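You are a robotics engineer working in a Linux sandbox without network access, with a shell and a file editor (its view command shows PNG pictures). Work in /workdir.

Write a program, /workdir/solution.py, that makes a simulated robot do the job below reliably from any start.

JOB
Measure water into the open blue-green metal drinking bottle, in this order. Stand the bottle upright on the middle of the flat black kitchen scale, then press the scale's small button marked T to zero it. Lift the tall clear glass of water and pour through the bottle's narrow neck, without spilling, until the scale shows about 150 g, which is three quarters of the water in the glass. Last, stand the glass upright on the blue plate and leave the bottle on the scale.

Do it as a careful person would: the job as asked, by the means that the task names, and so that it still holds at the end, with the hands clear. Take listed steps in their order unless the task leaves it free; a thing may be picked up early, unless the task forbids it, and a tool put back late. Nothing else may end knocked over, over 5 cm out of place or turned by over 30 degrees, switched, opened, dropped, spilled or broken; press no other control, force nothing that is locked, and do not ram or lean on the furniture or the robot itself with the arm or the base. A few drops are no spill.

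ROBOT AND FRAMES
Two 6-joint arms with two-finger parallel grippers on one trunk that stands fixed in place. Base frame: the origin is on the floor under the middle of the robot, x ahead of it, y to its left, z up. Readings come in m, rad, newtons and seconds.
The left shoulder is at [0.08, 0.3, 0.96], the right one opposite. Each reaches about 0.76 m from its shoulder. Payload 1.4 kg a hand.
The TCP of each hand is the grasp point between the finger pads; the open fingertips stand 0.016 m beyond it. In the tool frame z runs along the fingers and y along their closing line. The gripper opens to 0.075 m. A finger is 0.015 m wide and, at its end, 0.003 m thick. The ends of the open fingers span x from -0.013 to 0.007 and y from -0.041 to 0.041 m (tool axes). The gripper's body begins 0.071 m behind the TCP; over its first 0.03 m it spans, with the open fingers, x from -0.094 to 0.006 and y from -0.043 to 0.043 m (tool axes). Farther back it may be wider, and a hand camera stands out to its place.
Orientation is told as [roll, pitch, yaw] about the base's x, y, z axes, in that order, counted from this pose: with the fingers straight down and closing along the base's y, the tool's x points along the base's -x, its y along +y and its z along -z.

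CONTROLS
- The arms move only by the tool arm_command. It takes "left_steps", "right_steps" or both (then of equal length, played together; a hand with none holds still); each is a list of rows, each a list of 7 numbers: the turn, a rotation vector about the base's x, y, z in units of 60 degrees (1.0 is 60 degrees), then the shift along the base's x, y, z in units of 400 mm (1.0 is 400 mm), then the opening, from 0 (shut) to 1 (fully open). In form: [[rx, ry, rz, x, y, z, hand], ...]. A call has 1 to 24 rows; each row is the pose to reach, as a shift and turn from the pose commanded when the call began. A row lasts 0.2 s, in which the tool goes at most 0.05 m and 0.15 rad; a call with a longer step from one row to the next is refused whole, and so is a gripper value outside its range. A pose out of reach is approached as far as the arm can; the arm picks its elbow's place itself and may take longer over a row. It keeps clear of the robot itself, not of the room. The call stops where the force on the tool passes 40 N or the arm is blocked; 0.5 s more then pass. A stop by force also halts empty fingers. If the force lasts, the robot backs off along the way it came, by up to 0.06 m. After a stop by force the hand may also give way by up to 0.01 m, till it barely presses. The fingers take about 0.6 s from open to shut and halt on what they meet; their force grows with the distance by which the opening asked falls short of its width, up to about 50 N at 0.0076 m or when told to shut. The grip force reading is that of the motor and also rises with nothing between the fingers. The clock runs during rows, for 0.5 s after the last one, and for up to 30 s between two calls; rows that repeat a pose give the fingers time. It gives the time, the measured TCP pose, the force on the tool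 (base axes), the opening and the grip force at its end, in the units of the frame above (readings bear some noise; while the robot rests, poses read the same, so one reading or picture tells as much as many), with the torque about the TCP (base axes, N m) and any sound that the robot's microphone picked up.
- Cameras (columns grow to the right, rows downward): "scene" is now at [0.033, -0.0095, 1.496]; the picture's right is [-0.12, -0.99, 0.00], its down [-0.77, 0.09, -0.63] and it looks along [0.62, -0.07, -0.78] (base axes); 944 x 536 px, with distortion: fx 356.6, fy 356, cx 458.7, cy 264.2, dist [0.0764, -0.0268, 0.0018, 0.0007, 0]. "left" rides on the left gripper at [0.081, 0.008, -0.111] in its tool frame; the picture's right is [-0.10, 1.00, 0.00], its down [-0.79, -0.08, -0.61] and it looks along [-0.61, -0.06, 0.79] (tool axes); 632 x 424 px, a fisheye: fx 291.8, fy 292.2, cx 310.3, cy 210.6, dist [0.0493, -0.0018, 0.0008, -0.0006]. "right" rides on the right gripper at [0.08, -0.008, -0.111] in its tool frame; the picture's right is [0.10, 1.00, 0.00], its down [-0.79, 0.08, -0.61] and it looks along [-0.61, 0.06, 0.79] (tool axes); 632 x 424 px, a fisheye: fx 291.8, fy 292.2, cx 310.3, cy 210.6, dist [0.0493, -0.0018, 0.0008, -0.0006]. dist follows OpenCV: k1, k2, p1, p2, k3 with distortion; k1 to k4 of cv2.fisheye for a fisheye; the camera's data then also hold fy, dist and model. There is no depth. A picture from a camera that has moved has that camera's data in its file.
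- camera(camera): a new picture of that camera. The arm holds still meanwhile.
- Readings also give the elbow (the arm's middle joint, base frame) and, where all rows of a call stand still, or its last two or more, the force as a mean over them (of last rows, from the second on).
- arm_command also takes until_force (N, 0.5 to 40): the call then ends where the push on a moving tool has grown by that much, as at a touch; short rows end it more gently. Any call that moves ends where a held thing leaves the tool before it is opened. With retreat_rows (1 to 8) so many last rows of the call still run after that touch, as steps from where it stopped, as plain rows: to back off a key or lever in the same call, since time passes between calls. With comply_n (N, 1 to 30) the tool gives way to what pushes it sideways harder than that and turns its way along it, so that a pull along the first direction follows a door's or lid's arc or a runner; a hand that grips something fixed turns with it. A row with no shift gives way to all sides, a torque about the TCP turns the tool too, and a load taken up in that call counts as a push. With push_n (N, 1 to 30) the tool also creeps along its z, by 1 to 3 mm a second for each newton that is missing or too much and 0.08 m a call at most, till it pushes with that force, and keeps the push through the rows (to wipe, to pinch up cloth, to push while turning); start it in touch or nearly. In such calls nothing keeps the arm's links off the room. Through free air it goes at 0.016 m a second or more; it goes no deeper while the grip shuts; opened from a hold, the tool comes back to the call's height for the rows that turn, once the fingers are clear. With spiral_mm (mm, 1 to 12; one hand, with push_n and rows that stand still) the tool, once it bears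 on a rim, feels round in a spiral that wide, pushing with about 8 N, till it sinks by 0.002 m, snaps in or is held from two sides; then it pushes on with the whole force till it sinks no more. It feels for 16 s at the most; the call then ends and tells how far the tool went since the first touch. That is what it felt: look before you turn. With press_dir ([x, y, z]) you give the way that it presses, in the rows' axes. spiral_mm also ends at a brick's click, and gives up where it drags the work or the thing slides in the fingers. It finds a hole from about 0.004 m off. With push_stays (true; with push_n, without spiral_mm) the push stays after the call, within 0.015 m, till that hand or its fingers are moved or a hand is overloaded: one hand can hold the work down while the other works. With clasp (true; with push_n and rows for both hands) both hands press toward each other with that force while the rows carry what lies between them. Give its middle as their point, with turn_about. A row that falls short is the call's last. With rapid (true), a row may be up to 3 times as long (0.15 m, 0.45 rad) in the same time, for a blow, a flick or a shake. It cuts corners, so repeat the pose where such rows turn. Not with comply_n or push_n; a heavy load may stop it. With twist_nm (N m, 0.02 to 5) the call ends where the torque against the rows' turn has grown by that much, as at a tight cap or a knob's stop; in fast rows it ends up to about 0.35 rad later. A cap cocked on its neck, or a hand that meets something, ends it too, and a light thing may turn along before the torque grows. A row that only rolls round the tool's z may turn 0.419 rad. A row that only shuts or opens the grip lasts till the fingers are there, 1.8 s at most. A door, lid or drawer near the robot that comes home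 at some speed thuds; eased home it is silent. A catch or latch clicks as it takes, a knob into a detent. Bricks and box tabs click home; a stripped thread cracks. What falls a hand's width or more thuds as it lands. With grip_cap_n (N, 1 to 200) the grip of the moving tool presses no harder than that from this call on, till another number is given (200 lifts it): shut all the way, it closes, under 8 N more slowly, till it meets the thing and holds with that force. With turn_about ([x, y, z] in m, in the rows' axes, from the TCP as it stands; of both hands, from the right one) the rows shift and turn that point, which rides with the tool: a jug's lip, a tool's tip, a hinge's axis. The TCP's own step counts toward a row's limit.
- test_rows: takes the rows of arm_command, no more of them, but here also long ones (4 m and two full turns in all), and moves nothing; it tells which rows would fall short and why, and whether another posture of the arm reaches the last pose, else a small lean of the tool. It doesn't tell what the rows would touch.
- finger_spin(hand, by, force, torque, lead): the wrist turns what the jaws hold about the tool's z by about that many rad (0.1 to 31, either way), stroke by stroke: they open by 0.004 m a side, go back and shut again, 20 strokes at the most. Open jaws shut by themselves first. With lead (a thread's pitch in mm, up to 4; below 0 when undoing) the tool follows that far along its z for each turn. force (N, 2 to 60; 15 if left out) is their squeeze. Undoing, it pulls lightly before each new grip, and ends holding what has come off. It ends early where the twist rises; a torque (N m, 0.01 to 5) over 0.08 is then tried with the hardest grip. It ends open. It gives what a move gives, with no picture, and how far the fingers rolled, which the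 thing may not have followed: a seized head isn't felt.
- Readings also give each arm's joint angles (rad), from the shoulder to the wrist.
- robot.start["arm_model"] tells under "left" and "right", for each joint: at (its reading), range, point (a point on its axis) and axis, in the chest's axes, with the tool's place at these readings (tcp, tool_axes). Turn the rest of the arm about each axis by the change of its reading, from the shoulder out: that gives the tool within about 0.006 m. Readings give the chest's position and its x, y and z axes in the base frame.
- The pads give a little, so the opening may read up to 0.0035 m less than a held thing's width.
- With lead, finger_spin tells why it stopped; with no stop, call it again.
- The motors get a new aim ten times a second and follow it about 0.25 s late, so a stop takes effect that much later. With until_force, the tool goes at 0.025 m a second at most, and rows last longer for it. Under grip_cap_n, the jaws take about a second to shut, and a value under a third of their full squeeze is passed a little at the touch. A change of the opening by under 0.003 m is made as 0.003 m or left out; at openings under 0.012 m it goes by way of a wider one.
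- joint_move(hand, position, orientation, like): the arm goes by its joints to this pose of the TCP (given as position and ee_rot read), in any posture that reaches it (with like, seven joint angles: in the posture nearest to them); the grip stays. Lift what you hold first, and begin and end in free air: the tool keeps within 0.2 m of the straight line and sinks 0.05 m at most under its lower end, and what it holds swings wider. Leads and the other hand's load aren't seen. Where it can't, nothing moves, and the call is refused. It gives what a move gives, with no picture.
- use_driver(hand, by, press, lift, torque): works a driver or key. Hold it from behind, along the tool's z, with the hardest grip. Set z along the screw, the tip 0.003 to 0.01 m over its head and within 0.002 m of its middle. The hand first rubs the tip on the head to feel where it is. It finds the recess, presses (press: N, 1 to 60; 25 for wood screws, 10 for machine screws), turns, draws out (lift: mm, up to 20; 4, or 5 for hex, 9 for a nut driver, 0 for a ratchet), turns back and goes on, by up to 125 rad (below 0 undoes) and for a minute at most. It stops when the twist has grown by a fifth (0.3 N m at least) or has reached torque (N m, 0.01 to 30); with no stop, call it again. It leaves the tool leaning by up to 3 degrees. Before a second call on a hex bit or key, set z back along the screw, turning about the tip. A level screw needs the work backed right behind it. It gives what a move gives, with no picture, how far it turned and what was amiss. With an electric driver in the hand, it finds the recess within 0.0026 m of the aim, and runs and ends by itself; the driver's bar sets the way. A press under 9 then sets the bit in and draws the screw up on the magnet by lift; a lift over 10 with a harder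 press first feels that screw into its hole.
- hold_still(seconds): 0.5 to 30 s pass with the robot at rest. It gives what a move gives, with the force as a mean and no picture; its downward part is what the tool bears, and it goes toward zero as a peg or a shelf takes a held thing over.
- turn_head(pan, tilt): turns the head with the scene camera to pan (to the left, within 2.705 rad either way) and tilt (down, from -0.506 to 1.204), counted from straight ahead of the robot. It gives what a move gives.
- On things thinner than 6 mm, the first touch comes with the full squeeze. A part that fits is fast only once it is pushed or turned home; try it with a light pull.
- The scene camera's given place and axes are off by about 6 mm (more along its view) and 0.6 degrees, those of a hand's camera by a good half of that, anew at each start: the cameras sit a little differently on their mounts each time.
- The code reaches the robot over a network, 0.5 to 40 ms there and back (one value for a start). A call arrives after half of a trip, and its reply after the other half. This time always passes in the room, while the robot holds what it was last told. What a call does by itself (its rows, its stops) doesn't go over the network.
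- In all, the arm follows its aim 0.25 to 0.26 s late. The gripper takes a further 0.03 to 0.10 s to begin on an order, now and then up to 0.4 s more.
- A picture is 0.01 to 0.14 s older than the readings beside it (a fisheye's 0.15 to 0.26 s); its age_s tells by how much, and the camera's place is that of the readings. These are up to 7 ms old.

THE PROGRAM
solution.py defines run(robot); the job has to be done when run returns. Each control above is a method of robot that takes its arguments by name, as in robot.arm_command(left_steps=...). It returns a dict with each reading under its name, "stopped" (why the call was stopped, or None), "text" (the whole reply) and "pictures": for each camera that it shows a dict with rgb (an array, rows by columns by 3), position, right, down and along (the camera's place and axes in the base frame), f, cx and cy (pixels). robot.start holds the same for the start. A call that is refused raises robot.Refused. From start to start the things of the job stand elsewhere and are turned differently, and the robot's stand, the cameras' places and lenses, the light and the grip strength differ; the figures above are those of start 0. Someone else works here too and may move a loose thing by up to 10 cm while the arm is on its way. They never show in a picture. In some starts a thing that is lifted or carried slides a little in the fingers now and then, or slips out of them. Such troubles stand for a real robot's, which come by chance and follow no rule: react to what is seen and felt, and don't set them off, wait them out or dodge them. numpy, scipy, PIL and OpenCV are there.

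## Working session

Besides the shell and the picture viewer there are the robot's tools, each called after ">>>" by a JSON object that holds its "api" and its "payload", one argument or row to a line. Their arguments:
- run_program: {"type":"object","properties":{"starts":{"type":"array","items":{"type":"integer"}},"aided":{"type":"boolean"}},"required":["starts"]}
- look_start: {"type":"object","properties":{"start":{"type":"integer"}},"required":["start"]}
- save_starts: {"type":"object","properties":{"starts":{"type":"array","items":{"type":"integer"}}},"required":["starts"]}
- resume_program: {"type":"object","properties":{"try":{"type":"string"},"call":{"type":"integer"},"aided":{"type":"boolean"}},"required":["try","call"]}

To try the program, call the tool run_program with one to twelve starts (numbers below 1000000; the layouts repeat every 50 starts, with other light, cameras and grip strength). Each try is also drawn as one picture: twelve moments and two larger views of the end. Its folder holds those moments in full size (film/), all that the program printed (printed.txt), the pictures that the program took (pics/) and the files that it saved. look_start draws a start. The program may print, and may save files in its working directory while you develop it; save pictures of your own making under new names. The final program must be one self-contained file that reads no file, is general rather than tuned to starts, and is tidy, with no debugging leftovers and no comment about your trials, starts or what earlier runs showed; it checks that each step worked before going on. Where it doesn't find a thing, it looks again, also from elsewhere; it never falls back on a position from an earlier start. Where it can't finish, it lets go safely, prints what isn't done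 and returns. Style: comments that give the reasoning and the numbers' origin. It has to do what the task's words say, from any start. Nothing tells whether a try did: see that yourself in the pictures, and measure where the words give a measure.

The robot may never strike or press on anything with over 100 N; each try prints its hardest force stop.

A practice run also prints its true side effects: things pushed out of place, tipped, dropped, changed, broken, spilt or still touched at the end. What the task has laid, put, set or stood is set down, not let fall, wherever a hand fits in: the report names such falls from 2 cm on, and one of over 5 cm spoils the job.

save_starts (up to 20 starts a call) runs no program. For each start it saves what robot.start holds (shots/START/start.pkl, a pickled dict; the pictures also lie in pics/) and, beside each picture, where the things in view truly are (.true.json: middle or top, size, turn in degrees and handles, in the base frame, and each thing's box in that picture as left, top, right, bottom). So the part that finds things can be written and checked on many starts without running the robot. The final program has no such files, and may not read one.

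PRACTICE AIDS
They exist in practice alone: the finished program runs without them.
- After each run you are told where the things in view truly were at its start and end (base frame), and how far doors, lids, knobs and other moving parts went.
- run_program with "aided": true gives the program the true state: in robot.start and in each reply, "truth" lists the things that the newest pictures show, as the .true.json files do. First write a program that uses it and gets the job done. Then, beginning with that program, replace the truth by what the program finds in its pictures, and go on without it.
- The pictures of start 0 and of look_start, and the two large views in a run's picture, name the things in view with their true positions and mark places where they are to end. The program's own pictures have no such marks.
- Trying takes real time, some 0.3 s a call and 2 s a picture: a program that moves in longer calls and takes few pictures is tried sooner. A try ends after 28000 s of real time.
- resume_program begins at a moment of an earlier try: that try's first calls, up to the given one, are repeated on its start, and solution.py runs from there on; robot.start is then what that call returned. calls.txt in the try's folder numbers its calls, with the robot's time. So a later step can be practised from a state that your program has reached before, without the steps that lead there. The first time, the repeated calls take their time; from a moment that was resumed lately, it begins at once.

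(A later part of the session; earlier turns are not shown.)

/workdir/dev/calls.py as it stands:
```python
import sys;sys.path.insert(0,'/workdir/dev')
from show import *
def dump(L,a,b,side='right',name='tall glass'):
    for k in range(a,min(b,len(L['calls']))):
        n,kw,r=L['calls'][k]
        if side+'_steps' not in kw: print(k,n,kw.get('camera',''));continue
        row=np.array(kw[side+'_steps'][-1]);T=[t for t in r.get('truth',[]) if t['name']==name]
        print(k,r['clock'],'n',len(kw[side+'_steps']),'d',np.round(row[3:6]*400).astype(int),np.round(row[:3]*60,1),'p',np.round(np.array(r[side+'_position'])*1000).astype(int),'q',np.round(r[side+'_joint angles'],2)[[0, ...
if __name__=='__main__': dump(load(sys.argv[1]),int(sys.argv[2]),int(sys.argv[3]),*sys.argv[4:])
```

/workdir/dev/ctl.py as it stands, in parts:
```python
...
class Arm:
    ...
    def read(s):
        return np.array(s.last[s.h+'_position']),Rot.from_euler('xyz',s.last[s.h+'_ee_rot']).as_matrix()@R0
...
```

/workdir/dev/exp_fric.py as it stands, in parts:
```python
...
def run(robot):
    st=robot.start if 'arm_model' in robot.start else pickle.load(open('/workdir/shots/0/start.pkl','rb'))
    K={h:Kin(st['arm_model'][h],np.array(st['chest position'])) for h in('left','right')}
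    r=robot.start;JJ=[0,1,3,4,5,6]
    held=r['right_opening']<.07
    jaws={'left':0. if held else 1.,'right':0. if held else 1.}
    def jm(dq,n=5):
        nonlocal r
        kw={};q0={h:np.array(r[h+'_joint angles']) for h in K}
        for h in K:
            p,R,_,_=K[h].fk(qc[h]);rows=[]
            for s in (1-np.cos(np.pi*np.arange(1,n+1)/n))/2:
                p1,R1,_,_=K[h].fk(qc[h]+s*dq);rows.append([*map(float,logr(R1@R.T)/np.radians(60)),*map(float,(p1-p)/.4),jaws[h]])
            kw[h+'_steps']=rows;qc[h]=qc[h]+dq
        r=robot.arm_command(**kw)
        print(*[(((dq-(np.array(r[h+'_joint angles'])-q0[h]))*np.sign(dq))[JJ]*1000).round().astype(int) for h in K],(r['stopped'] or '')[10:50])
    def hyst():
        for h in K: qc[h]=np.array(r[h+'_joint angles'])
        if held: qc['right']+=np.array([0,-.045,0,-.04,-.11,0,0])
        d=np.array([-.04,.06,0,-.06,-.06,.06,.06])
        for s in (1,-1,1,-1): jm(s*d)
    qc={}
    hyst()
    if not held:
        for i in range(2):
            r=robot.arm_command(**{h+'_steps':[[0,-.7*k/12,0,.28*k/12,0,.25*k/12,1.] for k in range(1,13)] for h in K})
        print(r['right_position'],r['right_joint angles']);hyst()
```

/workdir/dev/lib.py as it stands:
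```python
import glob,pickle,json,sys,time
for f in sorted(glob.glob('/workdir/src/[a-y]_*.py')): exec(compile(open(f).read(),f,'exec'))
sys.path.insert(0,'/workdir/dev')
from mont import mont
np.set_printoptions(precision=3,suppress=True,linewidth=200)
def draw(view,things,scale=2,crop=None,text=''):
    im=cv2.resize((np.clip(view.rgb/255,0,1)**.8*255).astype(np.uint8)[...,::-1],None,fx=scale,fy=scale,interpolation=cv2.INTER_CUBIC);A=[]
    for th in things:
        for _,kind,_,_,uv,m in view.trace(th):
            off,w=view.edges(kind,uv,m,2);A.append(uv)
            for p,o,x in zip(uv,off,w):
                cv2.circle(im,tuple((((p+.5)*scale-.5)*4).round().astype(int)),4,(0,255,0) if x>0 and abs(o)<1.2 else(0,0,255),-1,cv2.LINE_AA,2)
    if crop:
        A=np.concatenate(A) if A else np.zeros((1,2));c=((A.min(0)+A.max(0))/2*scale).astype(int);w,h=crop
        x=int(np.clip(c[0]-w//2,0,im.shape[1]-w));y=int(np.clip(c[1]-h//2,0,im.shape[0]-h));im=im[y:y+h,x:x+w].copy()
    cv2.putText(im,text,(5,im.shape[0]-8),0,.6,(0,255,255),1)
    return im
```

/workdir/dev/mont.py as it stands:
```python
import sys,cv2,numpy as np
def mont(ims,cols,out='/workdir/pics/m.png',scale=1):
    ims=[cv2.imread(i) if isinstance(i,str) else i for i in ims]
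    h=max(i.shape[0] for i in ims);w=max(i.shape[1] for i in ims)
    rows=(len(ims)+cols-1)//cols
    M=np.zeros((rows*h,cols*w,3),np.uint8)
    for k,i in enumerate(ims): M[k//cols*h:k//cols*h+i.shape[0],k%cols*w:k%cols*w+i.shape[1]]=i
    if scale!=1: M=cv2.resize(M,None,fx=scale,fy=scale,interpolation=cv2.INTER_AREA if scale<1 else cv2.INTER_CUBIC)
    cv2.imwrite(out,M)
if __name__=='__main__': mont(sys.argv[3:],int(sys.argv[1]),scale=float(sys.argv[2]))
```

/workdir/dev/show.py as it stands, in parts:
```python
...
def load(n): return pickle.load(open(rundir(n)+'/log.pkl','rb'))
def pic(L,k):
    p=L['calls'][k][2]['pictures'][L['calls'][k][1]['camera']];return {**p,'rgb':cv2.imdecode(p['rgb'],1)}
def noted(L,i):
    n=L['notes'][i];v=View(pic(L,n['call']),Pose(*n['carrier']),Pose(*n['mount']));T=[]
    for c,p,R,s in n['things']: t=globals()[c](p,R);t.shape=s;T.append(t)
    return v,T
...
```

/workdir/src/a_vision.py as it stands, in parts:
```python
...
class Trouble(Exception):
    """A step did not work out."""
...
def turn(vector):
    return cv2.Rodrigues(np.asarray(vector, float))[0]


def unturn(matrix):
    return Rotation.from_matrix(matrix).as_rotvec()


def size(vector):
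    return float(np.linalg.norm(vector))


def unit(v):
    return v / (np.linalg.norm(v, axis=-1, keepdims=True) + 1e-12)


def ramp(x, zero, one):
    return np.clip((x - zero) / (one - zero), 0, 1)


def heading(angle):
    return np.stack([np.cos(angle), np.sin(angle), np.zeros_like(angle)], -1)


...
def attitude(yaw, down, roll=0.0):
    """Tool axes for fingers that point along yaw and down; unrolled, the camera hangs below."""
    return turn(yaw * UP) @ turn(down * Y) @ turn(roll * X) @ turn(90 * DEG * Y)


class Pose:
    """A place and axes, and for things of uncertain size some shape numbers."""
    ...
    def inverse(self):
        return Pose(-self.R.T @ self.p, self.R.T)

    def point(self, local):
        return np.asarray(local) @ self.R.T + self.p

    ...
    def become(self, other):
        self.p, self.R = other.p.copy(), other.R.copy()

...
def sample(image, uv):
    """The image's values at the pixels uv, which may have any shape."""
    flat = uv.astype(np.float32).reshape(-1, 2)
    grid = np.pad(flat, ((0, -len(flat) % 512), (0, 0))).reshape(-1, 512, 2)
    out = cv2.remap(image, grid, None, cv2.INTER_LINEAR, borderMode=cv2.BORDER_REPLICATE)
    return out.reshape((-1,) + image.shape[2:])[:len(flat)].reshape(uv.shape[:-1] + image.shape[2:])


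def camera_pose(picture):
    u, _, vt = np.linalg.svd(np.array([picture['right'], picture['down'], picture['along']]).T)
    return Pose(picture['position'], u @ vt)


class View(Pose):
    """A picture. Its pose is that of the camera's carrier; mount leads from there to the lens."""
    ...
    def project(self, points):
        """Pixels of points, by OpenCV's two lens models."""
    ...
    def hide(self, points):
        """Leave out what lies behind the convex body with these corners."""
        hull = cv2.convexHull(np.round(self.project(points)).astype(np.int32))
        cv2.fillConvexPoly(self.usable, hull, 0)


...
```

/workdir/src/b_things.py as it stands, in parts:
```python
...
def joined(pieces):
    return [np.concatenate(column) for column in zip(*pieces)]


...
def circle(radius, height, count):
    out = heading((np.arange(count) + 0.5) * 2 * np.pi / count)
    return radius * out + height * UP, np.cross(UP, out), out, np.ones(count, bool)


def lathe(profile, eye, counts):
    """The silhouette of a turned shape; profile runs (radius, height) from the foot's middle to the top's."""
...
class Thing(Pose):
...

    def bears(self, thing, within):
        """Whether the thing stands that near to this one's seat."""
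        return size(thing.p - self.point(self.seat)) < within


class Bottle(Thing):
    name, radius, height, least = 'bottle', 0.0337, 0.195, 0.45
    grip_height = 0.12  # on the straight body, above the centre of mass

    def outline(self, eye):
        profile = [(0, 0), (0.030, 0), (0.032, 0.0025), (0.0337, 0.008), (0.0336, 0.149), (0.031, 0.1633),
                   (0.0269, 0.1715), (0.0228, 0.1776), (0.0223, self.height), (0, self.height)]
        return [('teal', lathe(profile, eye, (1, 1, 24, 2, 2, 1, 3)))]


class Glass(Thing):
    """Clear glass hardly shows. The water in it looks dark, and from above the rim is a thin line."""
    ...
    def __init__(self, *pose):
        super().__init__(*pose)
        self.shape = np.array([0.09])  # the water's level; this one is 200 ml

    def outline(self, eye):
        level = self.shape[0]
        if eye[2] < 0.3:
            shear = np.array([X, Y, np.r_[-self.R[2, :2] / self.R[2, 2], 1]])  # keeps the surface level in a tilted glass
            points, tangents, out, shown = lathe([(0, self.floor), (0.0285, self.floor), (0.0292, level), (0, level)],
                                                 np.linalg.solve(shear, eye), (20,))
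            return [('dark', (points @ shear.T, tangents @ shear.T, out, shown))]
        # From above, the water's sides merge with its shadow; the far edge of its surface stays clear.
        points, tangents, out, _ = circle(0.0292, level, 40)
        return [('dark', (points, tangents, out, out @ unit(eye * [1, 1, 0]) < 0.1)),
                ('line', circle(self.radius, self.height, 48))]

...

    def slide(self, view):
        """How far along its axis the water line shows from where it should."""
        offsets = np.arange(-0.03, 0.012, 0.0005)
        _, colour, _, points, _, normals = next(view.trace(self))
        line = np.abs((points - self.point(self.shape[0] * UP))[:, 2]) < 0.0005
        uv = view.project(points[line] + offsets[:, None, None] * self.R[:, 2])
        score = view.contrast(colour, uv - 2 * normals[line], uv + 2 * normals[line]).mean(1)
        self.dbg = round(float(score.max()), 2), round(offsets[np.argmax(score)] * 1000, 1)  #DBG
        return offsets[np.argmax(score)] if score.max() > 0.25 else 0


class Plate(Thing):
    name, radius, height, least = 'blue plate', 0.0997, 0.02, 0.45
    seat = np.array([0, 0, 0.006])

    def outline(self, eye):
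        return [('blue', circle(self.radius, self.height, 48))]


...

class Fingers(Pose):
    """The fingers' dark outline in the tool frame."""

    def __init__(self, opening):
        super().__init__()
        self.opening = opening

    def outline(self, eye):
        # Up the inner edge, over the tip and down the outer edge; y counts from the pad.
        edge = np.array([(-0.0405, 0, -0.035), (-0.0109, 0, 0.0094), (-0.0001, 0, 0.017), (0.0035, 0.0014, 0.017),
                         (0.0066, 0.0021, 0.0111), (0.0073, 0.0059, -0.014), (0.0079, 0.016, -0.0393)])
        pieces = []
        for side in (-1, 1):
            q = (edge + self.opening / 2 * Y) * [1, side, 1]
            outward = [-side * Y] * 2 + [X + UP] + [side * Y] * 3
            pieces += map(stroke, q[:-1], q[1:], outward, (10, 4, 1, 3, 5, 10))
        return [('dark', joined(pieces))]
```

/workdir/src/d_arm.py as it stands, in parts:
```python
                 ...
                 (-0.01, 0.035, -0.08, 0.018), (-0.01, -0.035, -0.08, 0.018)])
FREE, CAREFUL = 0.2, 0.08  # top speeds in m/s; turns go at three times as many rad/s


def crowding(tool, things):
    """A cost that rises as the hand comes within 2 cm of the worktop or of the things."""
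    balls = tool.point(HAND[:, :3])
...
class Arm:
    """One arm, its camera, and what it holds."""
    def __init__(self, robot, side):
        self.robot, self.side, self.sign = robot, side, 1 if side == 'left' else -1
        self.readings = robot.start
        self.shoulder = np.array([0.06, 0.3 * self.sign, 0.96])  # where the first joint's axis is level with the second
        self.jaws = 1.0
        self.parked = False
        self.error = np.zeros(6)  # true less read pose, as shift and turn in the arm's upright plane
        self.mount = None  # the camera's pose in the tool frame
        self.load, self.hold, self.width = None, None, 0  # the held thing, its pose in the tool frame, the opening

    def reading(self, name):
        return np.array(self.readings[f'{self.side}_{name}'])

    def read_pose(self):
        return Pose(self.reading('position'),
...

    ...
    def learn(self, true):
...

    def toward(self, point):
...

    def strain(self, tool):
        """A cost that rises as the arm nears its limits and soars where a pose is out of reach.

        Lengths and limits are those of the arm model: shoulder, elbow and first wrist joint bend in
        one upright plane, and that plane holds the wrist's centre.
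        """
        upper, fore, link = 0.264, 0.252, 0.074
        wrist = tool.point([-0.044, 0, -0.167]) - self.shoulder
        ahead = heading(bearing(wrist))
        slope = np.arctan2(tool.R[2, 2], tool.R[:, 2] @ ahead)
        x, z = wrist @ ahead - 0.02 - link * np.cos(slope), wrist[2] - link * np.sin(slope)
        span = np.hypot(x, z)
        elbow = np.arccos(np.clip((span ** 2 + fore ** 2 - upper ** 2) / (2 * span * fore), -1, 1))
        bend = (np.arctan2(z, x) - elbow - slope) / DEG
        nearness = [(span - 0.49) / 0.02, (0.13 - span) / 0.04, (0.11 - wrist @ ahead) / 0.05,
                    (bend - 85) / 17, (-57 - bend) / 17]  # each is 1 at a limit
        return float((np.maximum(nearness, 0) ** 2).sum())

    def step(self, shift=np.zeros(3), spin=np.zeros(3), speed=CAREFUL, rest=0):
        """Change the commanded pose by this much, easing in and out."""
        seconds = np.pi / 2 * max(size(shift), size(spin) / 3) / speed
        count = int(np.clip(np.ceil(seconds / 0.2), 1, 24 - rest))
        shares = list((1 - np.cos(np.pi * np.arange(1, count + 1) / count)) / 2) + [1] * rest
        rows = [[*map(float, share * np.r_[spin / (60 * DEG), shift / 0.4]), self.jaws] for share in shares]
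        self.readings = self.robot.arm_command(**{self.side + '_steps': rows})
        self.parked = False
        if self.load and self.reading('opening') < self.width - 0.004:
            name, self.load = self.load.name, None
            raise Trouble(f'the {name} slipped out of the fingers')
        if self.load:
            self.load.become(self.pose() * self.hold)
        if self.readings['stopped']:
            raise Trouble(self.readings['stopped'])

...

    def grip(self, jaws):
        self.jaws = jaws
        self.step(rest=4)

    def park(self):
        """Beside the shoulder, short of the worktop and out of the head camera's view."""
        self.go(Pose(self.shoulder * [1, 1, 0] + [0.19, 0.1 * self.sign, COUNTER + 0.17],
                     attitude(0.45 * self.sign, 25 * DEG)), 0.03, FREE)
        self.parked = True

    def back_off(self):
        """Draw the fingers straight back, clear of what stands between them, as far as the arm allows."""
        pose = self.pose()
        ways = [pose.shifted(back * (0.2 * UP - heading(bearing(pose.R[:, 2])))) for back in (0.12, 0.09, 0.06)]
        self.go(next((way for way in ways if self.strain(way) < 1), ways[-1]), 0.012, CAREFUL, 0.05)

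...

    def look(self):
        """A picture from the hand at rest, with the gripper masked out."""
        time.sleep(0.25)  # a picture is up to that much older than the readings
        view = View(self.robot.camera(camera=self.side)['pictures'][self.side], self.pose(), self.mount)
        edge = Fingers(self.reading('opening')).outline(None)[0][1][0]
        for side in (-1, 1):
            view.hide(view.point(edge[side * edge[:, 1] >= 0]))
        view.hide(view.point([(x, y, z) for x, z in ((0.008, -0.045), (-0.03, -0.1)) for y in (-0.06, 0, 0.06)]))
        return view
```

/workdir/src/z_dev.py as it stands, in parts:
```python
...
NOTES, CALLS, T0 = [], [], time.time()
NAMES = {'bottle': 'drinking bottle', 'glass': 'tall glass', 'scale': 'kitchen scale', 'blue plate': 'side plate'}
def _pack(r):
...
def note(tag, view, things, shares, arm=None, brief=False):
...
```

```bash
cd /workdir && python3 dev/calls.py 11s0 52 111 left 'kitchen scale tare button' | cut -c1-150 | grep -v turn_head; python3 dev/show.py 3 0.7 11s0:14 11s0:15 11s0:24 11s0:7 11s0:33 11s2:25
```

```text
52 60.2 n 12 d [ 178 -238  -41] [ -1.   13.  -36.1] p [ 424  157 1051] q [ 0.43 -0.18  1.96  0.43  1.73  0.09] F [-1  0  0] 0.0 ([0.594, -0.005, 0.929
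53 62.1 n 7 d [  99 -125  -23] [  4.3   7.3 -19.4] p [ 524   32 1032] q [ 0.52  0.48  1.18  0.66  1.55 -0.07] F [-6  5 -4] 0.0 ([0.594, -0.005, 0.929]
54 camera scene
55 64.3 n 7 d [ 60 -34 -14] [1.4 1.2 0.1] p [ 584   -2 1026] q [ 0.52  0.94  0.43  0.97  1.55 -0.08] F [-9  5 -4] 0.0 ([0.594, -0.005, 0.929], None) 
56 65.2 n 2 d [ 1  0 -8] [1.2 1.4 0.4] p [ 579    1 1003] q [ 0.52  1.02  0.32  1.06  1.55 -0.08] F [-3  2 -2] 0.0 ([0.594, -0.005, 0.929], None) 
57 66.1 n 2 d [ 6 -3 15] [-0.6 -2.5  0.6] p [ 583   -1 1006] q [ 0.53  1.05  0.27  1.07  1.57 -0.08] F [ 4 -1 -3] 0.0 ([0.594, -0.005, 0.929], None) 
58 66.8 n 2 d [ 2 -1 12] [-1.1 -1.1  0.1] p [ 586   -3 1014] q [ 0.53  1.04  0.27  1.05  1.57 -0.08] F [ 2  0 -1] 0.0 ([0.594, -0.005, 0.929], None) 
59 camera left
60 68.5 n 4 d [  7 -10 -25] [-3.6 -2.5  3.2] p [593 -13 993] q [ 0.54  0.85  0.76  0.67  1.6  -0.02] F [11 -6  2] 0.0 ([0.594, -0.005, 0.929], None) 
61 camera left
62 70.7 n 5 d [0 0 0] [0. 0. 0.] p [593 -12 989] q [ 0.54  0.85  0.78  0.66  1.6  -0.02] F [ 6 -3  2] 0.0749 ([0.594, -0.005, 0.929], None) 
63 72.2 n 5 d [-43  23  10] [0. 0. 0.] p [549  10 999] q [ 0.55  0.58  1.19  0.52  1.61 -0.01] F [ 7 -4  1] 0.0749 ([0.594, -0.005, 0.929], None) 
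64 73.8 n 5 d [-43  24  10] [-0.  -0.1  0.1] p [ 507   34 1011] q [ 0.55  0.37  1.45  0.47  1.61 -0.01] F [ 5 -2  2] 0.0749 ([0.594, -0.005, 0.929], N
65 74.9 n 3 d [-19  11   2] [0.1 0.1 0.1] p [ 488   45 1015] q [ 0.55  0.28  1.56  0.45  1.61 -0.01] F [ 4 -3  1] 0.0749 ([0.594, -0.005, 0.929], None
66 77.8 n 12 d [-165  244   58] [ -0.8 -14.8  39.3] p [ 324  287 1081] q [ 0.3  -0.76  2.26  0.57  2.02  0.17] F [1 0 0] 0.0749 ([0.594, -0.005, 0.929
67 79.3 n 5 d [-69  93  15] [-4.  -5.4 14.8] p [ 254  382 1096] q [-0.37 -1.06  2.3   0.7   1.62  0.05] F [-1  2 -1] 0.0749 ([0.594, -0.005, 0.929], N
69 camera scene
70 84.4 n 12 d [ 173 -241  -45] [ -1.   16.2 -36.2] p [ 425  142 1049] q [ 0.48 -0.13  1.9   0.48  1.79  0.2 ] F [-3  3 -3] 0.0 ([0.594, -0.005, 0.929
71 86.3 n 7 d [ 105 -122  -19] [  1.8   2.9 -20.2] p [ 531   21 1034] q [0.53 0.48 1.21 0.58 1.56 0.  ] F [-9  6 -4] 0.0 ([0.594, -0.005, 0.929], None
72 camera scene
73 88.7 n 8 d [ 61 -34 -14] [ 1.8 -0.1  0.3] p [ 592  -14 1021] q [ 0.54  0.94  0.47  0.88  1.58 -0.01] F [-13   6  -5] 0.0 ([0.594, -0.005, 0.929], N
74 camera left
75 90.0 n 2 d [ -1   2 -19] [-0.7 -2.5  0.3] p [591 -12 984] q [ 0.54  0.83  0.83  0.63  1.6  -0.02] F [12 -8  3] 0.0 ([0.594, -0.005, 0.929], None) 
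76 91.0 n 2 d [ 0  0 18] [-1.5 -2.1 -0.1] p [ 592  -12 1005] q [ 0.54  0.78  0.87  0.58  1.6  -0.02] F [10 -6  2] 0.0 ([0.594, -0.005, 0.929], None) 
77 91.7 n 1 d [-1  0 -3] [0.  0.9 0. ] p [ 590  -12 1006] q [ 0.54  0.78  0.87  0.6   1.6  -0.02] F [-4  3 -3] 0.0 ([0.594, -0.005, 0.929], None) 
78 camera left
79 94.0 n 5 d [0 0 0] [0. 0. 0.] p [ 591  -13 1010] q [ 0.54  0.78  0.86  0.6   1.59 -0.01] F [0 0 0] 0.0749 ([0.594, -0.005, 0.929], None) 
80 95.5 n 5 d [-43  24  10] [0. 0. 0.] p [ 548   11 1013] q [ 0.54  0.54  1.22  0.49  1.59 -0.01] F [ 5 -3  2] 0.0749 ([0.594, -0.005, 0.929], None) 
81 97.0 n 5 d [-42  24  14] [-0.3 -0.6  0. ] p [ 507   36 1029] q [ 0.54  0.33  1.48  0.43  1.59 -0.01] F [ 6 -4  2] 0.0749 ([0.594, -0.005, 0.929], N
82 98.1 n 3 d [-21  11   5] [-0.1 -0.1  0. ] p [ 486   47 1034] q [ 0.55  0.23  1.58  0.42  1.6  -0.01] F [ 8 -5  3] 0.0749 ([0.594, -0.005, 0.929], N
83 101.0 n 12 d [-165  244   54] [ -0.4 -14.4  39.8] p [ 321  289 1096] q [ 0.31 -0.8   2.26  0.56  2.03  0.15] F [ 1 -1  2] 0.0749 ([0.594, -0.005, 0
84 102.6 n 5 d [-67  93  13] [-6.3 -4.5 15.2] p [ 254  383 1108] q [-0.43 -1.05  2.27  0.7   1.55  0.07] F [1 1 0] 0.0749 ([0.594, -0.005, 0.929], Non
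86 camera scene
87 108.1 n 12 d [ 173 -241  -44] [ -1.   17.8 -36.3] p [ 425  144 1061] q [ 0.46 -0.13  1.85  0.53  1.78  0.22] F [-3  2 -3] 0.0 ([0.594, -0.005, 0.92
88 110.0 n 7 d [ 104 -122  -19] [  1.6   0.3 -21.1] p [ 529   22 1046] q [0.53 0.44 1.25 0.55 1.55 0.01] F [-6  4 -3] 0.0 ([0.594, -0.005, 0.929], Non
89 camera scene
90 112.4 n 8 d [ 62 -34 -14] [ 2.5 -0.8  0.2] p [ 591  -14 1029] q [ 0.54  0.88  0.57  0.81  1.58 -0.01] F [-12   7  -4] 0.0 ([0.594, -0.005, 0.929], 
91 113.1 n 1 d [0 2 3] [-0.  -0.9  0.4] p [ 592  -12 1017] q [ 0.54  0.88  0.62  0.79  1.59 -0.02] F [ 9 -5  2] 0.0 ([0.594, -0.005, 0.929], None) 
92 114.1 n 2 d [-1  0 15] [-0.9 -1.6  0.4] p [ 592  -11 1038] q [ 0.54  0.84  0.64  0.76  1.6  -0.02] F [12 -7  6] 0.0 ([0.594, -0.005, 0.929], None) 
93 114.8 n 1 d [-1 -1 -6] [ 0.1  1.  -0.1] p [ 590  -12 1035] q [ 0.54  0.83  0.65  0.76  1.6  -0.02] F [10 -5  4] 0.0 ([0.594, -0.005, 0.929], None) 
94 camera left
95 116.7 n 5 d [ -5   2 -47] [1.1 2.5 0. ] p [586 -10 989] q [ 0.54  0.79  0.88  0.62  1.6  -0.01] F [ 4 -3  1] 0.0 ([0.594, -0.005, 0.929], None) 
96 camera left
97 118.0 n 2 d [  1   0 -14] [-0.   0.  -0.2] p [586  -8 971] q [ 0.54  0.79  0.95  0.56  1.59 -0.01] F [13 -7  3] 0.0 ([0.594, -0.005, 0.929], None) 
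98 camera left
99 119.1 n 1 d [ 2  1 -4] [-0.1 -0.5  0.1] p [587  -9 968] q [ 0.54  0.78  0.98  0.52  1.59 -0.01] F [11 -7  4] 0.0 ([0.594, -0.005, 0.929], None) 
100 119.8 n 1 d [ 0  2 -4] [0.3 0.1 0.3] p [586  -9 962] q [ 0.54  0.78  1.    0.51  1.59 -0.01] F [ 7 -4  2] 0.0 ([0.594, -0.005, 0.929], None) 
101 120.5 n 1 d [ 1  2 -4] [ 0.1 -0.2  0.2] p [588  -7 959] q [ 0.53  0.78  1.01  0.5   1.6  -0.01] F [ 6 -4  1] 0.0 ([0.594, -0.005, 0.929], None) 
102 121.2 n 1 d [ 0  0 -4] [-0.2 -0.  -0.1] p [589  -8 959] q [ 0.53  0.78  1.03  0.47  1.6  -0.01] F [ 5 -4  1] 0.0 ([0.594, -0.005, 0.929], None) 
103 121.9 n 1 d [-1  0 -4] [ 0.2  0.5 -0.1] p [590  -9 958] q [ 0.53  0.78  1.03  0.46  1.59 -0.01] F [-2  1 -1] 0.0 ([0.594, -0.005, 0.929], None) 
104 122.6 n 1 d [ 0  0 -4] [0. 0. 0.] p [591  -9 958] q [ 0.53  0.78  1.04  0.45  1.59 -0.01] F [ 4 -4  2] 0.0 ([0.594, -0.005, 0.929], None) 
105 123.4 n 1 d [ 0  0 -4] [0. 0. 0.] p [594 -10 957] q [ 0.53  0.78  1.05  0.42  1.59 -0.01] F [ 7 -4  3] 0.0 ([0.594, -0.005, 0.928], None) 
106 124.9 n 5 d [-6  3 50] [1.2 1.9 0.1] p [ 581   -3 1006] q [ 0.53  0.79  0.81  0.71  1.59 -0.01] F [-9  6 -4] 0.0 ([0.594, -0.005, 0.929], None) 
107 126.2 n 4 d [-63  35  41] [-0.4 -0.8  0.3] p [ 519   33 1035] q [ 0.54  0.45  1.22  0.64  1.6  -0.01] F [ 6 -4  3] 0.0 ([0.594, -0.005, 0.929], No
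108 129.1 n 12 d [29 21 31] [-43.9  19.8  18.4] p [ 549   52 1066] q [0.29 0.44 1.32 0.42 1.14 0.71] F [ 4 -1  1] 0.0 ([0.594, -0.005, 0.929], None) 
109 131.2 n 8 d [13 13 19] [-30.8  10.8   8.7] p [ 563   65 1087] q [ 0.2   0.39  1.61 -0.12  0.94  1.34] F [ 5 -2  1] 0.0 ([0.594, -0.005, 0.929], No
110 132.0 n 1 d [-2  0 -1] [-0.9  0.  -3. ] p [ 558   67 1090] q [ 0.18  0.4   1.61 -0.11  0.87  1.34] F [-9  1 -3] 0.0 ([0.594, -0.005, 0.929], None)
```

View /workdir/pics/m.png

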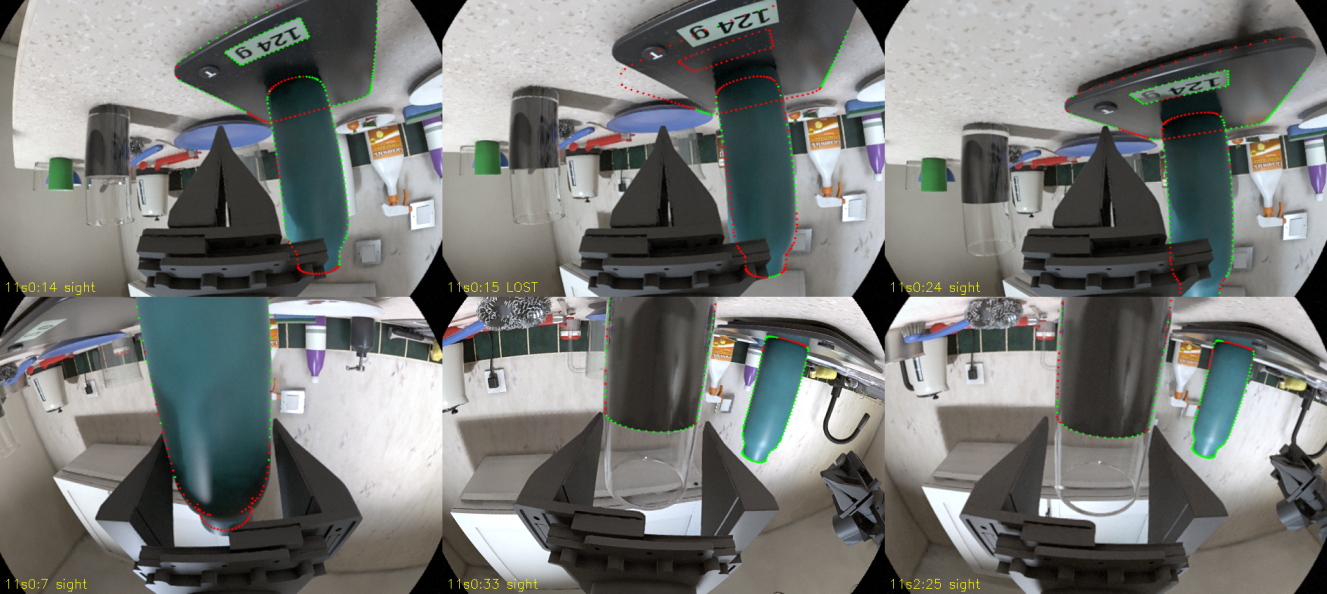

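```bash
cd /workdir && cat dev/t_plan.py | head -50; cat > dev/clear2.py <<'E'
import sys;sys.path.insert(0,'/workdir/dev')
from lib import *
# lower finger as the hull of these (x, y beyond pad, z)
V=np.array([(-0.0405,0,-0.035),(-0.0405,.004,-0.035),(-0.0109,0,0.0094),(-0.0109,.003,0.0094),(0,0,.017),(.0066,.0021,.0111),(.0073,.0059,-.014),(.0079,.016,-.0393),(.008,.026,-.055),(-.065,0,-.071),(-.065,.008,-.071),(.008,.012,-.071)])
rng=np.random.default_rng(0);w=rng.dirichlet(np.ones(len(V))*.08,30000);F=w@V
body=np.array([(x,.012,z) for x in np.linspace(-.094,.006,10) for z in(-.071,-.085,-.1)]);F=np.r_[F,body]
prof=np.array([(0.0336,0.149),(0.031,0.1633),(0.0269,0.1715),(0.0228,0.1776),(0.0223,.195),(0,.195)]);prof=np.concatenate([np.linspace(a,b,12) for a,b in zip(prof,prof[1:])])
def pose(spin,tilt,height,short=.004):
    R=turn(-tilt*X)@turn(spin*UP);lip=(.195+height)*UP-short*Y
    return Pose(lip-R@(.031*heading(90*DEG-spin)+.15*UP),R)
def gap(P):
    r=np.hypot(P[:,0],P[:,1]);d=np.hypot(r[:,None]-prof[:,0],P[:,2:]-prof[:,1]).min(1)
    inside=(P[:,2]<.195)&(r<np.interp(P[:,2],prof[:48,1],prof[:48,0]));return np.where(inside,-d,d).min()
for grip in(.106,.112):
  print('grip',grip)
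  for spin in(-20,-15,-10,0,10,25):
    o=[]
    for tilt in(57,63,70,82):
        for h in np.arange(.005,.05,.001):
            g=pose(spin*DEG,tilt*DEG,h);tool=g*Pose(grip*UP,attitude(0,8*DEG))
            P=np.concatenate([tool.point((F+[0,.031,0])*[1,s,1]) for s in(1,-1)]);P=P[P[:,2]<.23]
            G=g.point(np.array([.031*heading(a)+z*UP for a in np.arange(0,6.3,.1) for z in np.arange(.08,.151,.005)]))
            if gap(np.r_[P,G])>.008: break
        o.append(round(h*1000))
    print(spin,o)
E
python3 dev/clear2.py
```

```text
import sys;sys.path.insert(0,'dev')
from lib import *
class Rb: pass
class Stop(Exception): pass
def stop(*a,**k): raise Stop
import builtins,io,contextlib
for s in (0,4,5,6,10,11,14,17,19,22,29,32,33,37,39):
    r=Rb();r.start=pickle.load(open(f'shots/{s}/start.pkl','rb'));j=Job(r)
    T={t['name']:t for t in json.load(open(f'shots/{s}/pics/000_scene.true.json'))['things']}
    for th,n in((j.scale,'kitchen scale'),(j.bottle,'drinking bottle'),(j.glass,'tall glass')): th.p=np.r_[T[n]['centre'][:2],.91]
    j.plate.p=j.scale.p+[.125,-.19,0];j.expect=lambda t:0
    for a in(j.left,j.right): a.go=stop;a.mount=Pose([.08,0,-.111])
    f=io.StringIO()
    def tr(g,*a):
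        try:
            with contextlib.redirect_stdout(f): g(*a)
        except Stop: pass
    tr(j.pick,j.left,j.bottle);seat=j.scale.point(j.scale.seat);j.bottle.p=seat-.02*ramp(size((seat-j.right.shoulder)[:2]),.66,.72)*heading(j.right.toward(seat));tr(j.press_button);tr(j.watch);tr(j.pick,j.right,j.glass)
    j.right.hold=Pose([0,0,.106],attitude(0,PITCH)).inverse();tr(j.pour);print(s,j.scale.p[:2],f.getvalue().replace('\n',' | '))
grip 0.106
-20 [50, 45, 38, 33]
-15 [44, 37, 33, 27]
-10 [38, 33, 28, 23]
0 [30, 26, 22, 16]
10 [27, 23, 18, 13]
25 [23, 19, 15, 11]
grip 0.112
-20 [50, 48, 41, 34]
-15 [47, 41, 34, 29]
-10 [41, 35, 30, 24]
0 [33, 28, 23, 18]
10 [29, 25, 20, 15]
25 [27, 23, 18, 11]
```

View /workdir/start0/pics/000_scene.png

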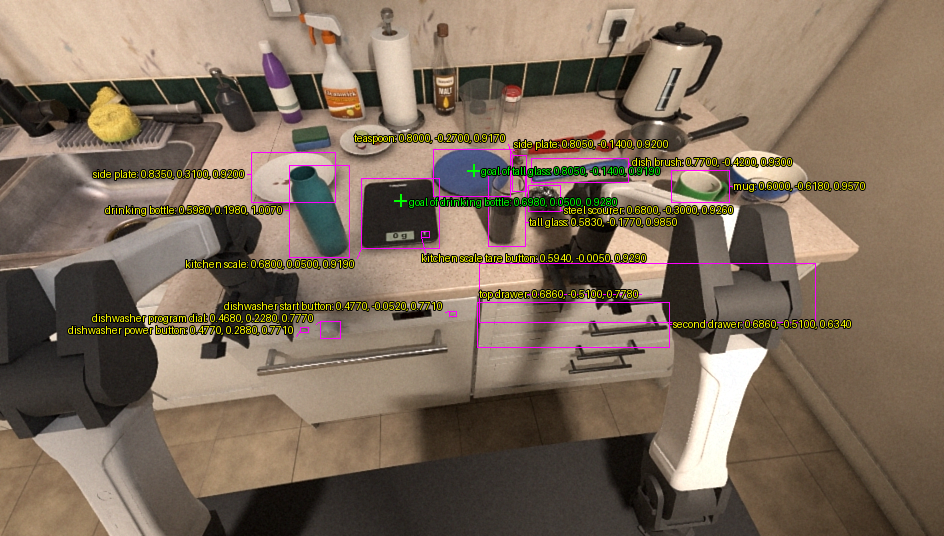

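```bash
cd /workdir && python3 - <<'E'
import sys;sys.path.insert(0,'/workdir/dev')
from show import *
import collections
c=collections.defaultdict(list)
for s in range(40):
    T={t['name']:t for t in json.load(open(f'shots/{s}/pics/000_scene.true.json'))['things']}
    c[tuple(T['kitchen scale']['centre'][:2])].append(s)
print(dict(c))
L=load('11s2');C=L['calls']
for k,(n,kw,r) in enumerate(C):
    if 'heard' in r: print(k,repr(r['heard']))
    if n=='camera' and kw['camera']=='right':
        h=kw['camera'];q=[c[2] for c in C[:k] if h+'_position' in c[2]][-1]
        rp=Pose(q[h+'_position'],Rotation.from_euler('xyz',q[h+'_ee_rot']).as_matrix()@np.diag([-1,1,-1]));m=rp.inverse()*camera_pose(r['pictures'][h])
        if k<10:m0=m
        d=camera_pose(r['pictures'][h])*m0.inverse()
        print(k,np.round((d.p-rp.p)*1000,1),np.round(unturn(d.R@rp.R.T)/DEG,2),r['pictures'][h]['age_s'])
print([t for t in C[-1][2]['truth'] if t['name'] in('tall glass','side plate')])
E
```

```text
Traceback (most recent call last):
  File "<stdin>", line 7, in <module>
KeyError: 'kitchen scale'
```

```bash
cd /workdir && python3 - <<'E'
import sys;sys.path.insert(0,'/workdir/dev')
from show import *
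import collections
c=collections.defaultdict(list)
for s in range(40):
    T={t['name']:t for t in json.load(open(f'shots/{s}/pics/000_scene.true.json'))['things']}
    if 'kitchen scale' in T: c[tuple(T['kitchen scale']['centre'][:2])].append(s)
print(dict(c))
L=load('11s2');C=L['calls']
for k,(n,kw,r) in enumerate(C):
    if 'heard' in r: print(k,repr(r['heard']))
    if n=='camera' and kw['camera']=='right':
        h=kw['camera'];q=[c[2] for c in C[:k] if h+'_position' in c[2]][-1]
        rp=Pose(q[h+'_position'],Rotation.from_euler('xyz',q[h+'_ee_rot']).as_matrix()@np.diag([-1,1,-1]));m=rp.inverse()*camera_pose(r['pictures'][h])
        if k<10:m0=m
        d=camera_pose(r['pictures'][h])*m0.inverse()
        print(k,np.round((d.p-rp.p)*1000,1),np.round(unturn(d.R@rp.R.T)/DEG,2),r['pictures'][h]['age_s'])
print([t for t in C[-1][2]['truth'] if t['name'] in('tall glass','side plate')])
E
```

```text
{(0.68, 0.05): [0, 7, 20, 21, 25, 26, 37], (0.58, -0.05): [1, 2, 3, 9, 12, 16, 18, 23, 24, 27, 29, 34, 38], (0.58, -0.1): [4, 10, 15, 22], (0.58, 0.05): [5], (0.53, -0.05): [6, 11, 19, 39], (0.53, 0.0): [8, 17, 28, 31, 33, 36], (0.58, 0.0): [13, 14, 35], (0.68, -0.05): [32]}
8 [-0. -0.  0.] [ 0.  0. -0.] 0.192
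73 'click'
87 [0.9 0.4 0.1] [0.07 0.04 0.04] 0.19
90 [1.2 0.1 0.4] [-0.05  0.02 -0.02] 0.191
92 [0.8 0.1 0.3] [0.05 0.04 0.04] 0.181
94 [1.  0.1 0.6] [ 0.07 -0.04 -0.02] 0.192
96 [0.6 0.2 0.3] [ 0.07 -0.08  0.  ] 0.182
98 [0.9 0.1 0.3] [ 0.04  0.03 -0.02] 0.192
108 [1.2 1.  0.8] [ 0.17  0.01 -0.05] 0.198
111 [1.4 1.  1. ] [0.14 0.09 0.1 ] 0.191
115 [1.2 1.7 0.9] [0.12 0.12 0.13] 0.179
119 [0.7 1.9 1.5] [0.13 0.03 0.09] 0.202
138 [0.9 2.1 1.7] [0.08 0.08 0.08] 0.197
145 [0.6 2.3 0.9] [0.03 0.13 0.06] 0.199
150 [0.6 2.1 0.9] [0.07 0.13 0.12] 0.207
155 [ 1.   2.1 -0.5] [0.01 0.33 0.1 ] 0.192
170 [1.3 0.7 1.4] [ 0.09 -0.16  0.06] 0.192
[{'name': 'tall glass', 'centre': [0.718, -0.239, 0.991], 'size': [0.064, 0.062, 0.15], 'yaw': 25.0, 'tilt': 0, 'foot_top_z': [0.916, 1.066]}, {'name': 'side plate', 'centre': [0.705, -0.24, 0.92], 'size': [0.2, 0.197, 0.02], 'yaw': -90.0, 'tilt': 0, 'foot_top_z': [0.91, 0.93]}]
```

```bash
cd /workdir && cp -r src src_011 && python3 - <<'E'
import re
p='src/d_arm.py';s=open(p).read()
s=s.replace('''FREE, CAREFUL = 0.2, 0.08  # top speeds in m/s; turns go at three times as many rad/s
''','''FREE, CAREFUL = 0.2, 0.08  # top speeds in m/s; turns go at three times as many rad/s
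# Measured for each joint, the third being a dummy: N m for each rad that it gives, and rad that it trails.
STIFFNESS = np.array([80, 80, 80, 80, 10, 10, 10])
FRICTION = np.array([0.004, 0.007, 0, 0.007, 0.006, 0.005, 0.005])
''')
s=s.replace('''        self.load, self.hold, self.width = None, None, 0  # the held thing, its pose in the tool frame, the opening
''','''        self.load, self.hold, self.width = None, None, 0  # the held thing, its pose in the tool frame, the opening
        self.borne = 0  # the weight that the commanded pose allows for
''')
s=s.replace('''        upper, fore, link = 0.264, 0.252, 0.074
        wrist =''','''        upper, fore, link = 0.264, 0.252, 0.074
        plane = turn(self.toward(tool.p) * UP)
        tool = Pose(tool.p - plane @ self.error[:3], turn(-plane @ self.error[3:]) @ tool.R)  # as the motors see it
        wrist =''')
a=s.index('    def step(');b=s.index('    def grip(')
s=s[:a]+'''    def jacobian(self, angles):
        """The tool's shift and turn for each rad of each joint."""
        model = self.robot.start['arm_model'][self.side]
        link, joints = Pose(), []
        for point, axis, angle in zip(np.array(model['point']), np.array(model['axis']), angles - model['at']):
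            joints.append((link.point(point), link.R @ axis))
            link = link * Pose(point - turn(angle * axis) @ point, turn(angle * axis))
        return np.array([np.r_[np.cross(axis, link.point(model['tcp']) - point), axis] for point, axis in joints]).T

    def allowances(self, move, weight):
        """What the command needs beyond a move: for good against the load's sag, and meanwhile against friction.

        A full glass pulls the stretched arm some 6 cm under its command. Friction grows with the load;
        counting that share all on the way up keeps the lag at rest low, so the arm is not taken for blocked.
        """
        now = self.reading('joint angles')
        then = now + np.clip(np.linalg.pinv(self.jacobian(now), 0.003) @ move, -0.5, 0.5)
        way = np.tanh(np.linalg.pinv(self.jacobian(then), 0.003) @ move / 0.004)
        old, new = (0.88 * force * self.jacobian(q)[2] / STIFFNESS for q, force in ((now, self.borne), (then, weight)))
        sag = self.jacobian(then + new / 2) @ new - self.jacobian(now + old / 2) @ old
        return sag, self.jacobian(then + new) @ (way * FRICTION + 0.28 * new * np.maximum(way * np.sign(new), 0))

    def step(self, shift=np.zeros(3), spin=np.zeros(3), speed=CAREFUL, rest=1):
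        """Move the tool by this much, easing in and out, and see that the load is still there."""
        move, weight = np.r_[shift, spin], self.load.weight if self.load else 0
        sag, drag = self.allowances(move, weight)
        move = move + sag
        seconds = np.pi / 2 * max(size(move[:3]), size(move[3:]) / 3) / speed
        count = int(np.clip(np.ceil(seconds / 0.2), 1, 23 - rest))
        shares = list((1 - np.cos(np.pi * np.arange(1, count + 1) / count)) / 2) + [1] * rest
        rows = [[*map(float, np.r_[row[3:] / (60 * DEG), row[:3] / 0.4]), self.jaws]
                for row in [share * move + drag for share in shares] + [move]]
        before = self.read_pose()  #DBG
        self.readings = self.robot.arm_command(**{self.side + '_steps': rows})
        STEPS.append((len(CALLS) - 1, self.side, weight, np.r_[shift, spin], np.r_[self.read_pose().p - before.p, unturn(self.read_pose().R @ before.R.T)]))  #DBG
        self.parked, self.borne = False, weight
        if self.load and self.reading('opening') < self.width - 0.004:
            name, self.load, self.borne = self.load.name, None, 0
            raise Trouble(f'the {name} slipped out of the fingers')
        if self.load:
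            self.load.become(self.pose() * self.hold)
        if self.readings['stopped']:
            raise Trouble(self.readings['stopped'])

    def check_grip(self):
        """Follow the load where it has slid in the fingers."""
        view = self.look()
        self.hold = self.hold * Pose(self.load.slide(view) * UP)
        self.load.become(self.pose() * self.hold)
        note('grip', view, [self.load], [], self, True)  #DBG

    def miss(self, target):
        """The shift and turn that bring the load to the target, or the tool if there is no load."""
        pose, target = self.pose(), target * self.hold.inverse() if self.load else target
        return target.p - pose.p, unturn(target.R @ pose.R.T)

    def go(self, target, within=0.01, speed=CAREFUL, stride=0.08):
        """Go to the target in strides, asking again for what is still missing. Tells whether that got there."""
        tries = 0
        while tries < 6:
            shift, spin = self.miss(target)
            if size(shift) < within and size(spin) < max(5 * within, 0.8 * DEG):
                return True
            share = min(1, stride / max(size(shift), size(spin) / 3))
            tries += 1 if share == 1 else 0.3
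            self.step(share * shift, share * spin, speed)
            if self.load:
                self.check_grip()
        print(' short', self.miss(target)[0] * 1000, self.miss(target)[1] / DEG)  #DBG
        return False

    def travel(self, target, within=0.015):
        return self.go(target, within, FREE, 0.3)

    def sink(self, target, patience):
        """Go down over the target till something clicks or bears the hand.

        The force reading is mostly friction, so touch is told by the tool no longer following. Friction
        can also hold it for a step or two, so a halt well above the target has to last twice as long.
        """
        pace, halted = 0.004, 0
        self.dbg = []  #DBG
        for _ in range(30):
            (shift, spin), before = self.miss(target), self.pose().p[2]
            steer = not halted and shift[2] < -pace  # what may be in touch is not to be dragged
            self.step(steer * shift * [1, 1, 0] - pace * UP, steer * spin)
            halted = halted + 1 if before - self.pose().p[2] < pace / 3 else 0
            gap = -self.miss(target)[0][2]
            self.dbg.append(round(gap * 1000))  #DBG
            if self.readings.get('heard') == 'click' or halted >= patience * (1 if gap < 2 * pace else 2):
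                print(' sank', self.dbg, self.readings.get('heard', ''))  #DBG
                return
        raise Trouble('the hand met nothing on its way down')

'''+s[b:]
s=s.replace('''        self.go(Pose(self.shoulder * [1, 1, 0] + [0.19, 0.1 * self.sign, COUNTER + 0.17],
                     attitude(0.45 * self.sign, 25 * DEG)), 0.03, FREE)''','''        self.travel(Pose(self.shoulder * [1, 1, 0] + [0.19, 0.1 * self.sign, COUNTER + 0.17],
                         attitude(0.45 * self.sign, 25 * DEG)), 0.03)''')
s=s.replace("self.step(rest=4)","self.step(rest=3)")
s=s.replace("ways[-1]), 0.012, CAREFUL, 0.05)","ways[-1]), 0.012, stride=0.06)")
a=s.index('    def look(')
s=s[:a]+'''    def look(self):
        """A picture from the hand at rest, with the gripper and its load masked out."""
        time.sleep(0.25)  # a picture is up to that much older than the readings
        view = View(self.robot.camera(camera=self.side)['pictures'][self.side], self.pose(), self.mount)
        for finger in Fingers(self.reading('opening')).hulls():
            view.hide(view.point(finger))
        view.hide(view.point([(x, y, z) for x, z in ((0.008, -0.045), (-0.03, -0.1)) for y in (-0.06, 0, 0.06)]))
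        if self.load:
            view.hide(self.load.point(np.concatenate([circle(self.load.radius + 0.002, share * self.load.height, 16)[0]
                                                      for share in (0.1, 0.4, 0.7, 1)])))
        return view

'''
open(p,'w').write(s)

p='src/b_things.py';s=open(p).read()
s=s.replace('''            shear = np.array([X, Y, np.r_[-self.R[2, :2] / self.R[2, 2], 1]])  # keeps the surface level in a tilted glass
            points, tangents, out, shown = lathe([(0, self.floor), (0.0285, self.floor), (0.0292, level), (0, level)],
                                                 np.linalg.solve(shear, eye), (20,))
            return [('dark', (points @ shear.T, tangents @ shear.T, out, shown))]
''','''            return [('dark', lathe([(0, self.floor), (0.0285, self.floor), (0.0292, level), (0, level)], eye, (20,)))]
''')
a=s.index('    def slide(');b=s.index('class Plate')
s=s[:a]+'''    def slide(self, view):
        """How far along its axis the rim, a faint bright or dark line, shows from where it should."""
        offsets = np.arange(-0.04, 0.0121, 0.0005)
        points, tangents, _, _ = circle(0.0302, self.height, 96)
        points = self.point(points + offsets[:, None, None] * UP)
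        uv = view.project(points)
        along = unit(view.project(points + 1e-4 * tangents @ self.R.T) - uv)
        across, grey = along[..., ::-1] * [1, -1], np.log(view.rgb.mean(2) + 20)
        a, b, c = (sum(sample(grey, uv + i * across + k * along) for k in (-1.5, 0, 1.5)) / 3 for i in (-2, 0, 2))
        ridge = ramp(np.maximum(np.minimum(b - a, b - c), np.minimum(a - b, c - b)), 0, 0.04)
        score = np.average(ridge, 1, across[..., 1] ** 2)  # the rim's sides say nothing about a slide
        self.dbg = round(float(score.max()), 2), round(float(score[np.abs(offsets) < 0.0015].max()), 2), float(round(offsets[np.argmax(score)] * 1000, 1))  #DBG
        # Clutter behind the glass scores too, so a new place has to beat the old one clearly.
        return offsets[np.argmax(score)] if score.max() > max(0.4, score[np.abs(offsets) < 0.0015].max() + 0.15) else 0


'''+s[b:]
s=s.replace('''    grip_height = 0.12  # on the straight body, above the centre of mass
''','''    grip_height = 0.12  # on the straight body, above the centre of mass
    weight = 1.2  # in N; empty, it shows 124 g on the scale

    def slide(self, view):
        return 0
''')
s=s.replace('''        self.shape = np.array([0.09])  # the water's level; this one is 200 ml
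''','''        self.shape = np.array([0.09])  # the water's level; this one is 200 ml

    @property
    def weight(self):
        return 2.3 + 9810 * np.pi * self.bore ** 2 * (self.shape[0] - self.floor)  # the walls hold 94 ml of glass
''')
a=s.index('class Fingers')
s=s[:a]+'''class Fingers(Pose):
    """The fingers' dark outline in the tool frame."""
    # Up the inner edge, over the tip and down the outer edge; y counts from the pad.
    edge = np.array([(-0.0405, 0, -0.035), (-0.0109, 0, 0.0094), (-0.0001, 0, 0.017), (0.0035, 0.0014, 0.017),
                     (0.0066, 0.0021, 0.0111), (0.0073, 0.0059, -0.014), (0.0079, 0.016, -0.0393)])
    root = np.array([(0.008, 0.03, -0.06), (-0.06, 0, -0.07)])

    def __init__(self, opening):
        super().__init__()
        self.opening = opening

    def hulls(self):
        return [(np.r_[self.edge, self.root] + self.opening / 2 * Y) * [1, side, 1] for side in (-1, 1)]

    def outline(self, eye):
        pieces = []
        for side, q in zip((-1, 1), self.hulls()):
            outward = [-side * Y] * 2 + [X + UP] + [side * Y] * 3
            pieces += map(stroke, q[:-1], q[1:], outward, (10, 4, 1, 3, 5, 10))
        return [('dark', joined(pieces))]

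'''
s=s.replace('''
    def bears(self, thing, within):
        """Whether the thing stands that near to this one's seat."""
        return size(thing.p - self.point(self.seat)) < within
''','')
open(p,'w').write(s)
E
cat > dev/t_mask.py <<'E'
import sys;sys.path.insert(0,'/workdir/dev')
from show import *
o=[]
class Rb: pass
for run,i in(('11s2',28),('11s2',31),('11s2',55),('11s0',33),('11s0',24),('11s2',44)):
    L=load(run);n=L['notes'][i];k=n['call'];r=Rb();r.start=L['calls'][0][2];a=Arm(r,n['cam']);a.readings=[c[2] for c in L['calls'][:k] if 'right_opening' in c[2]][-1]
    a.mount=Pose(*n['mount']);a.learn(Pose(*n['carrier']));r.camera=lambda camera:{'pictures':{camera:pic(L,k)}}
    if n['hold'] and n['cam']=='right' and a.reading('opening')<.07: a.hold=Pose(*n['hold']);a.load=Glass();a.load.become(a.pose()*a.hold)
    v=a.look();im=draw(v,noted(L,i)[1],1);im[v.usable==0,2]=np.minimum(im[v.usable==0,2].astype(int)+70,255);o.append(im)
mont(o,3,scale=.7)
E
python3 dev/t_mask.py
```

```text
(no output)
```

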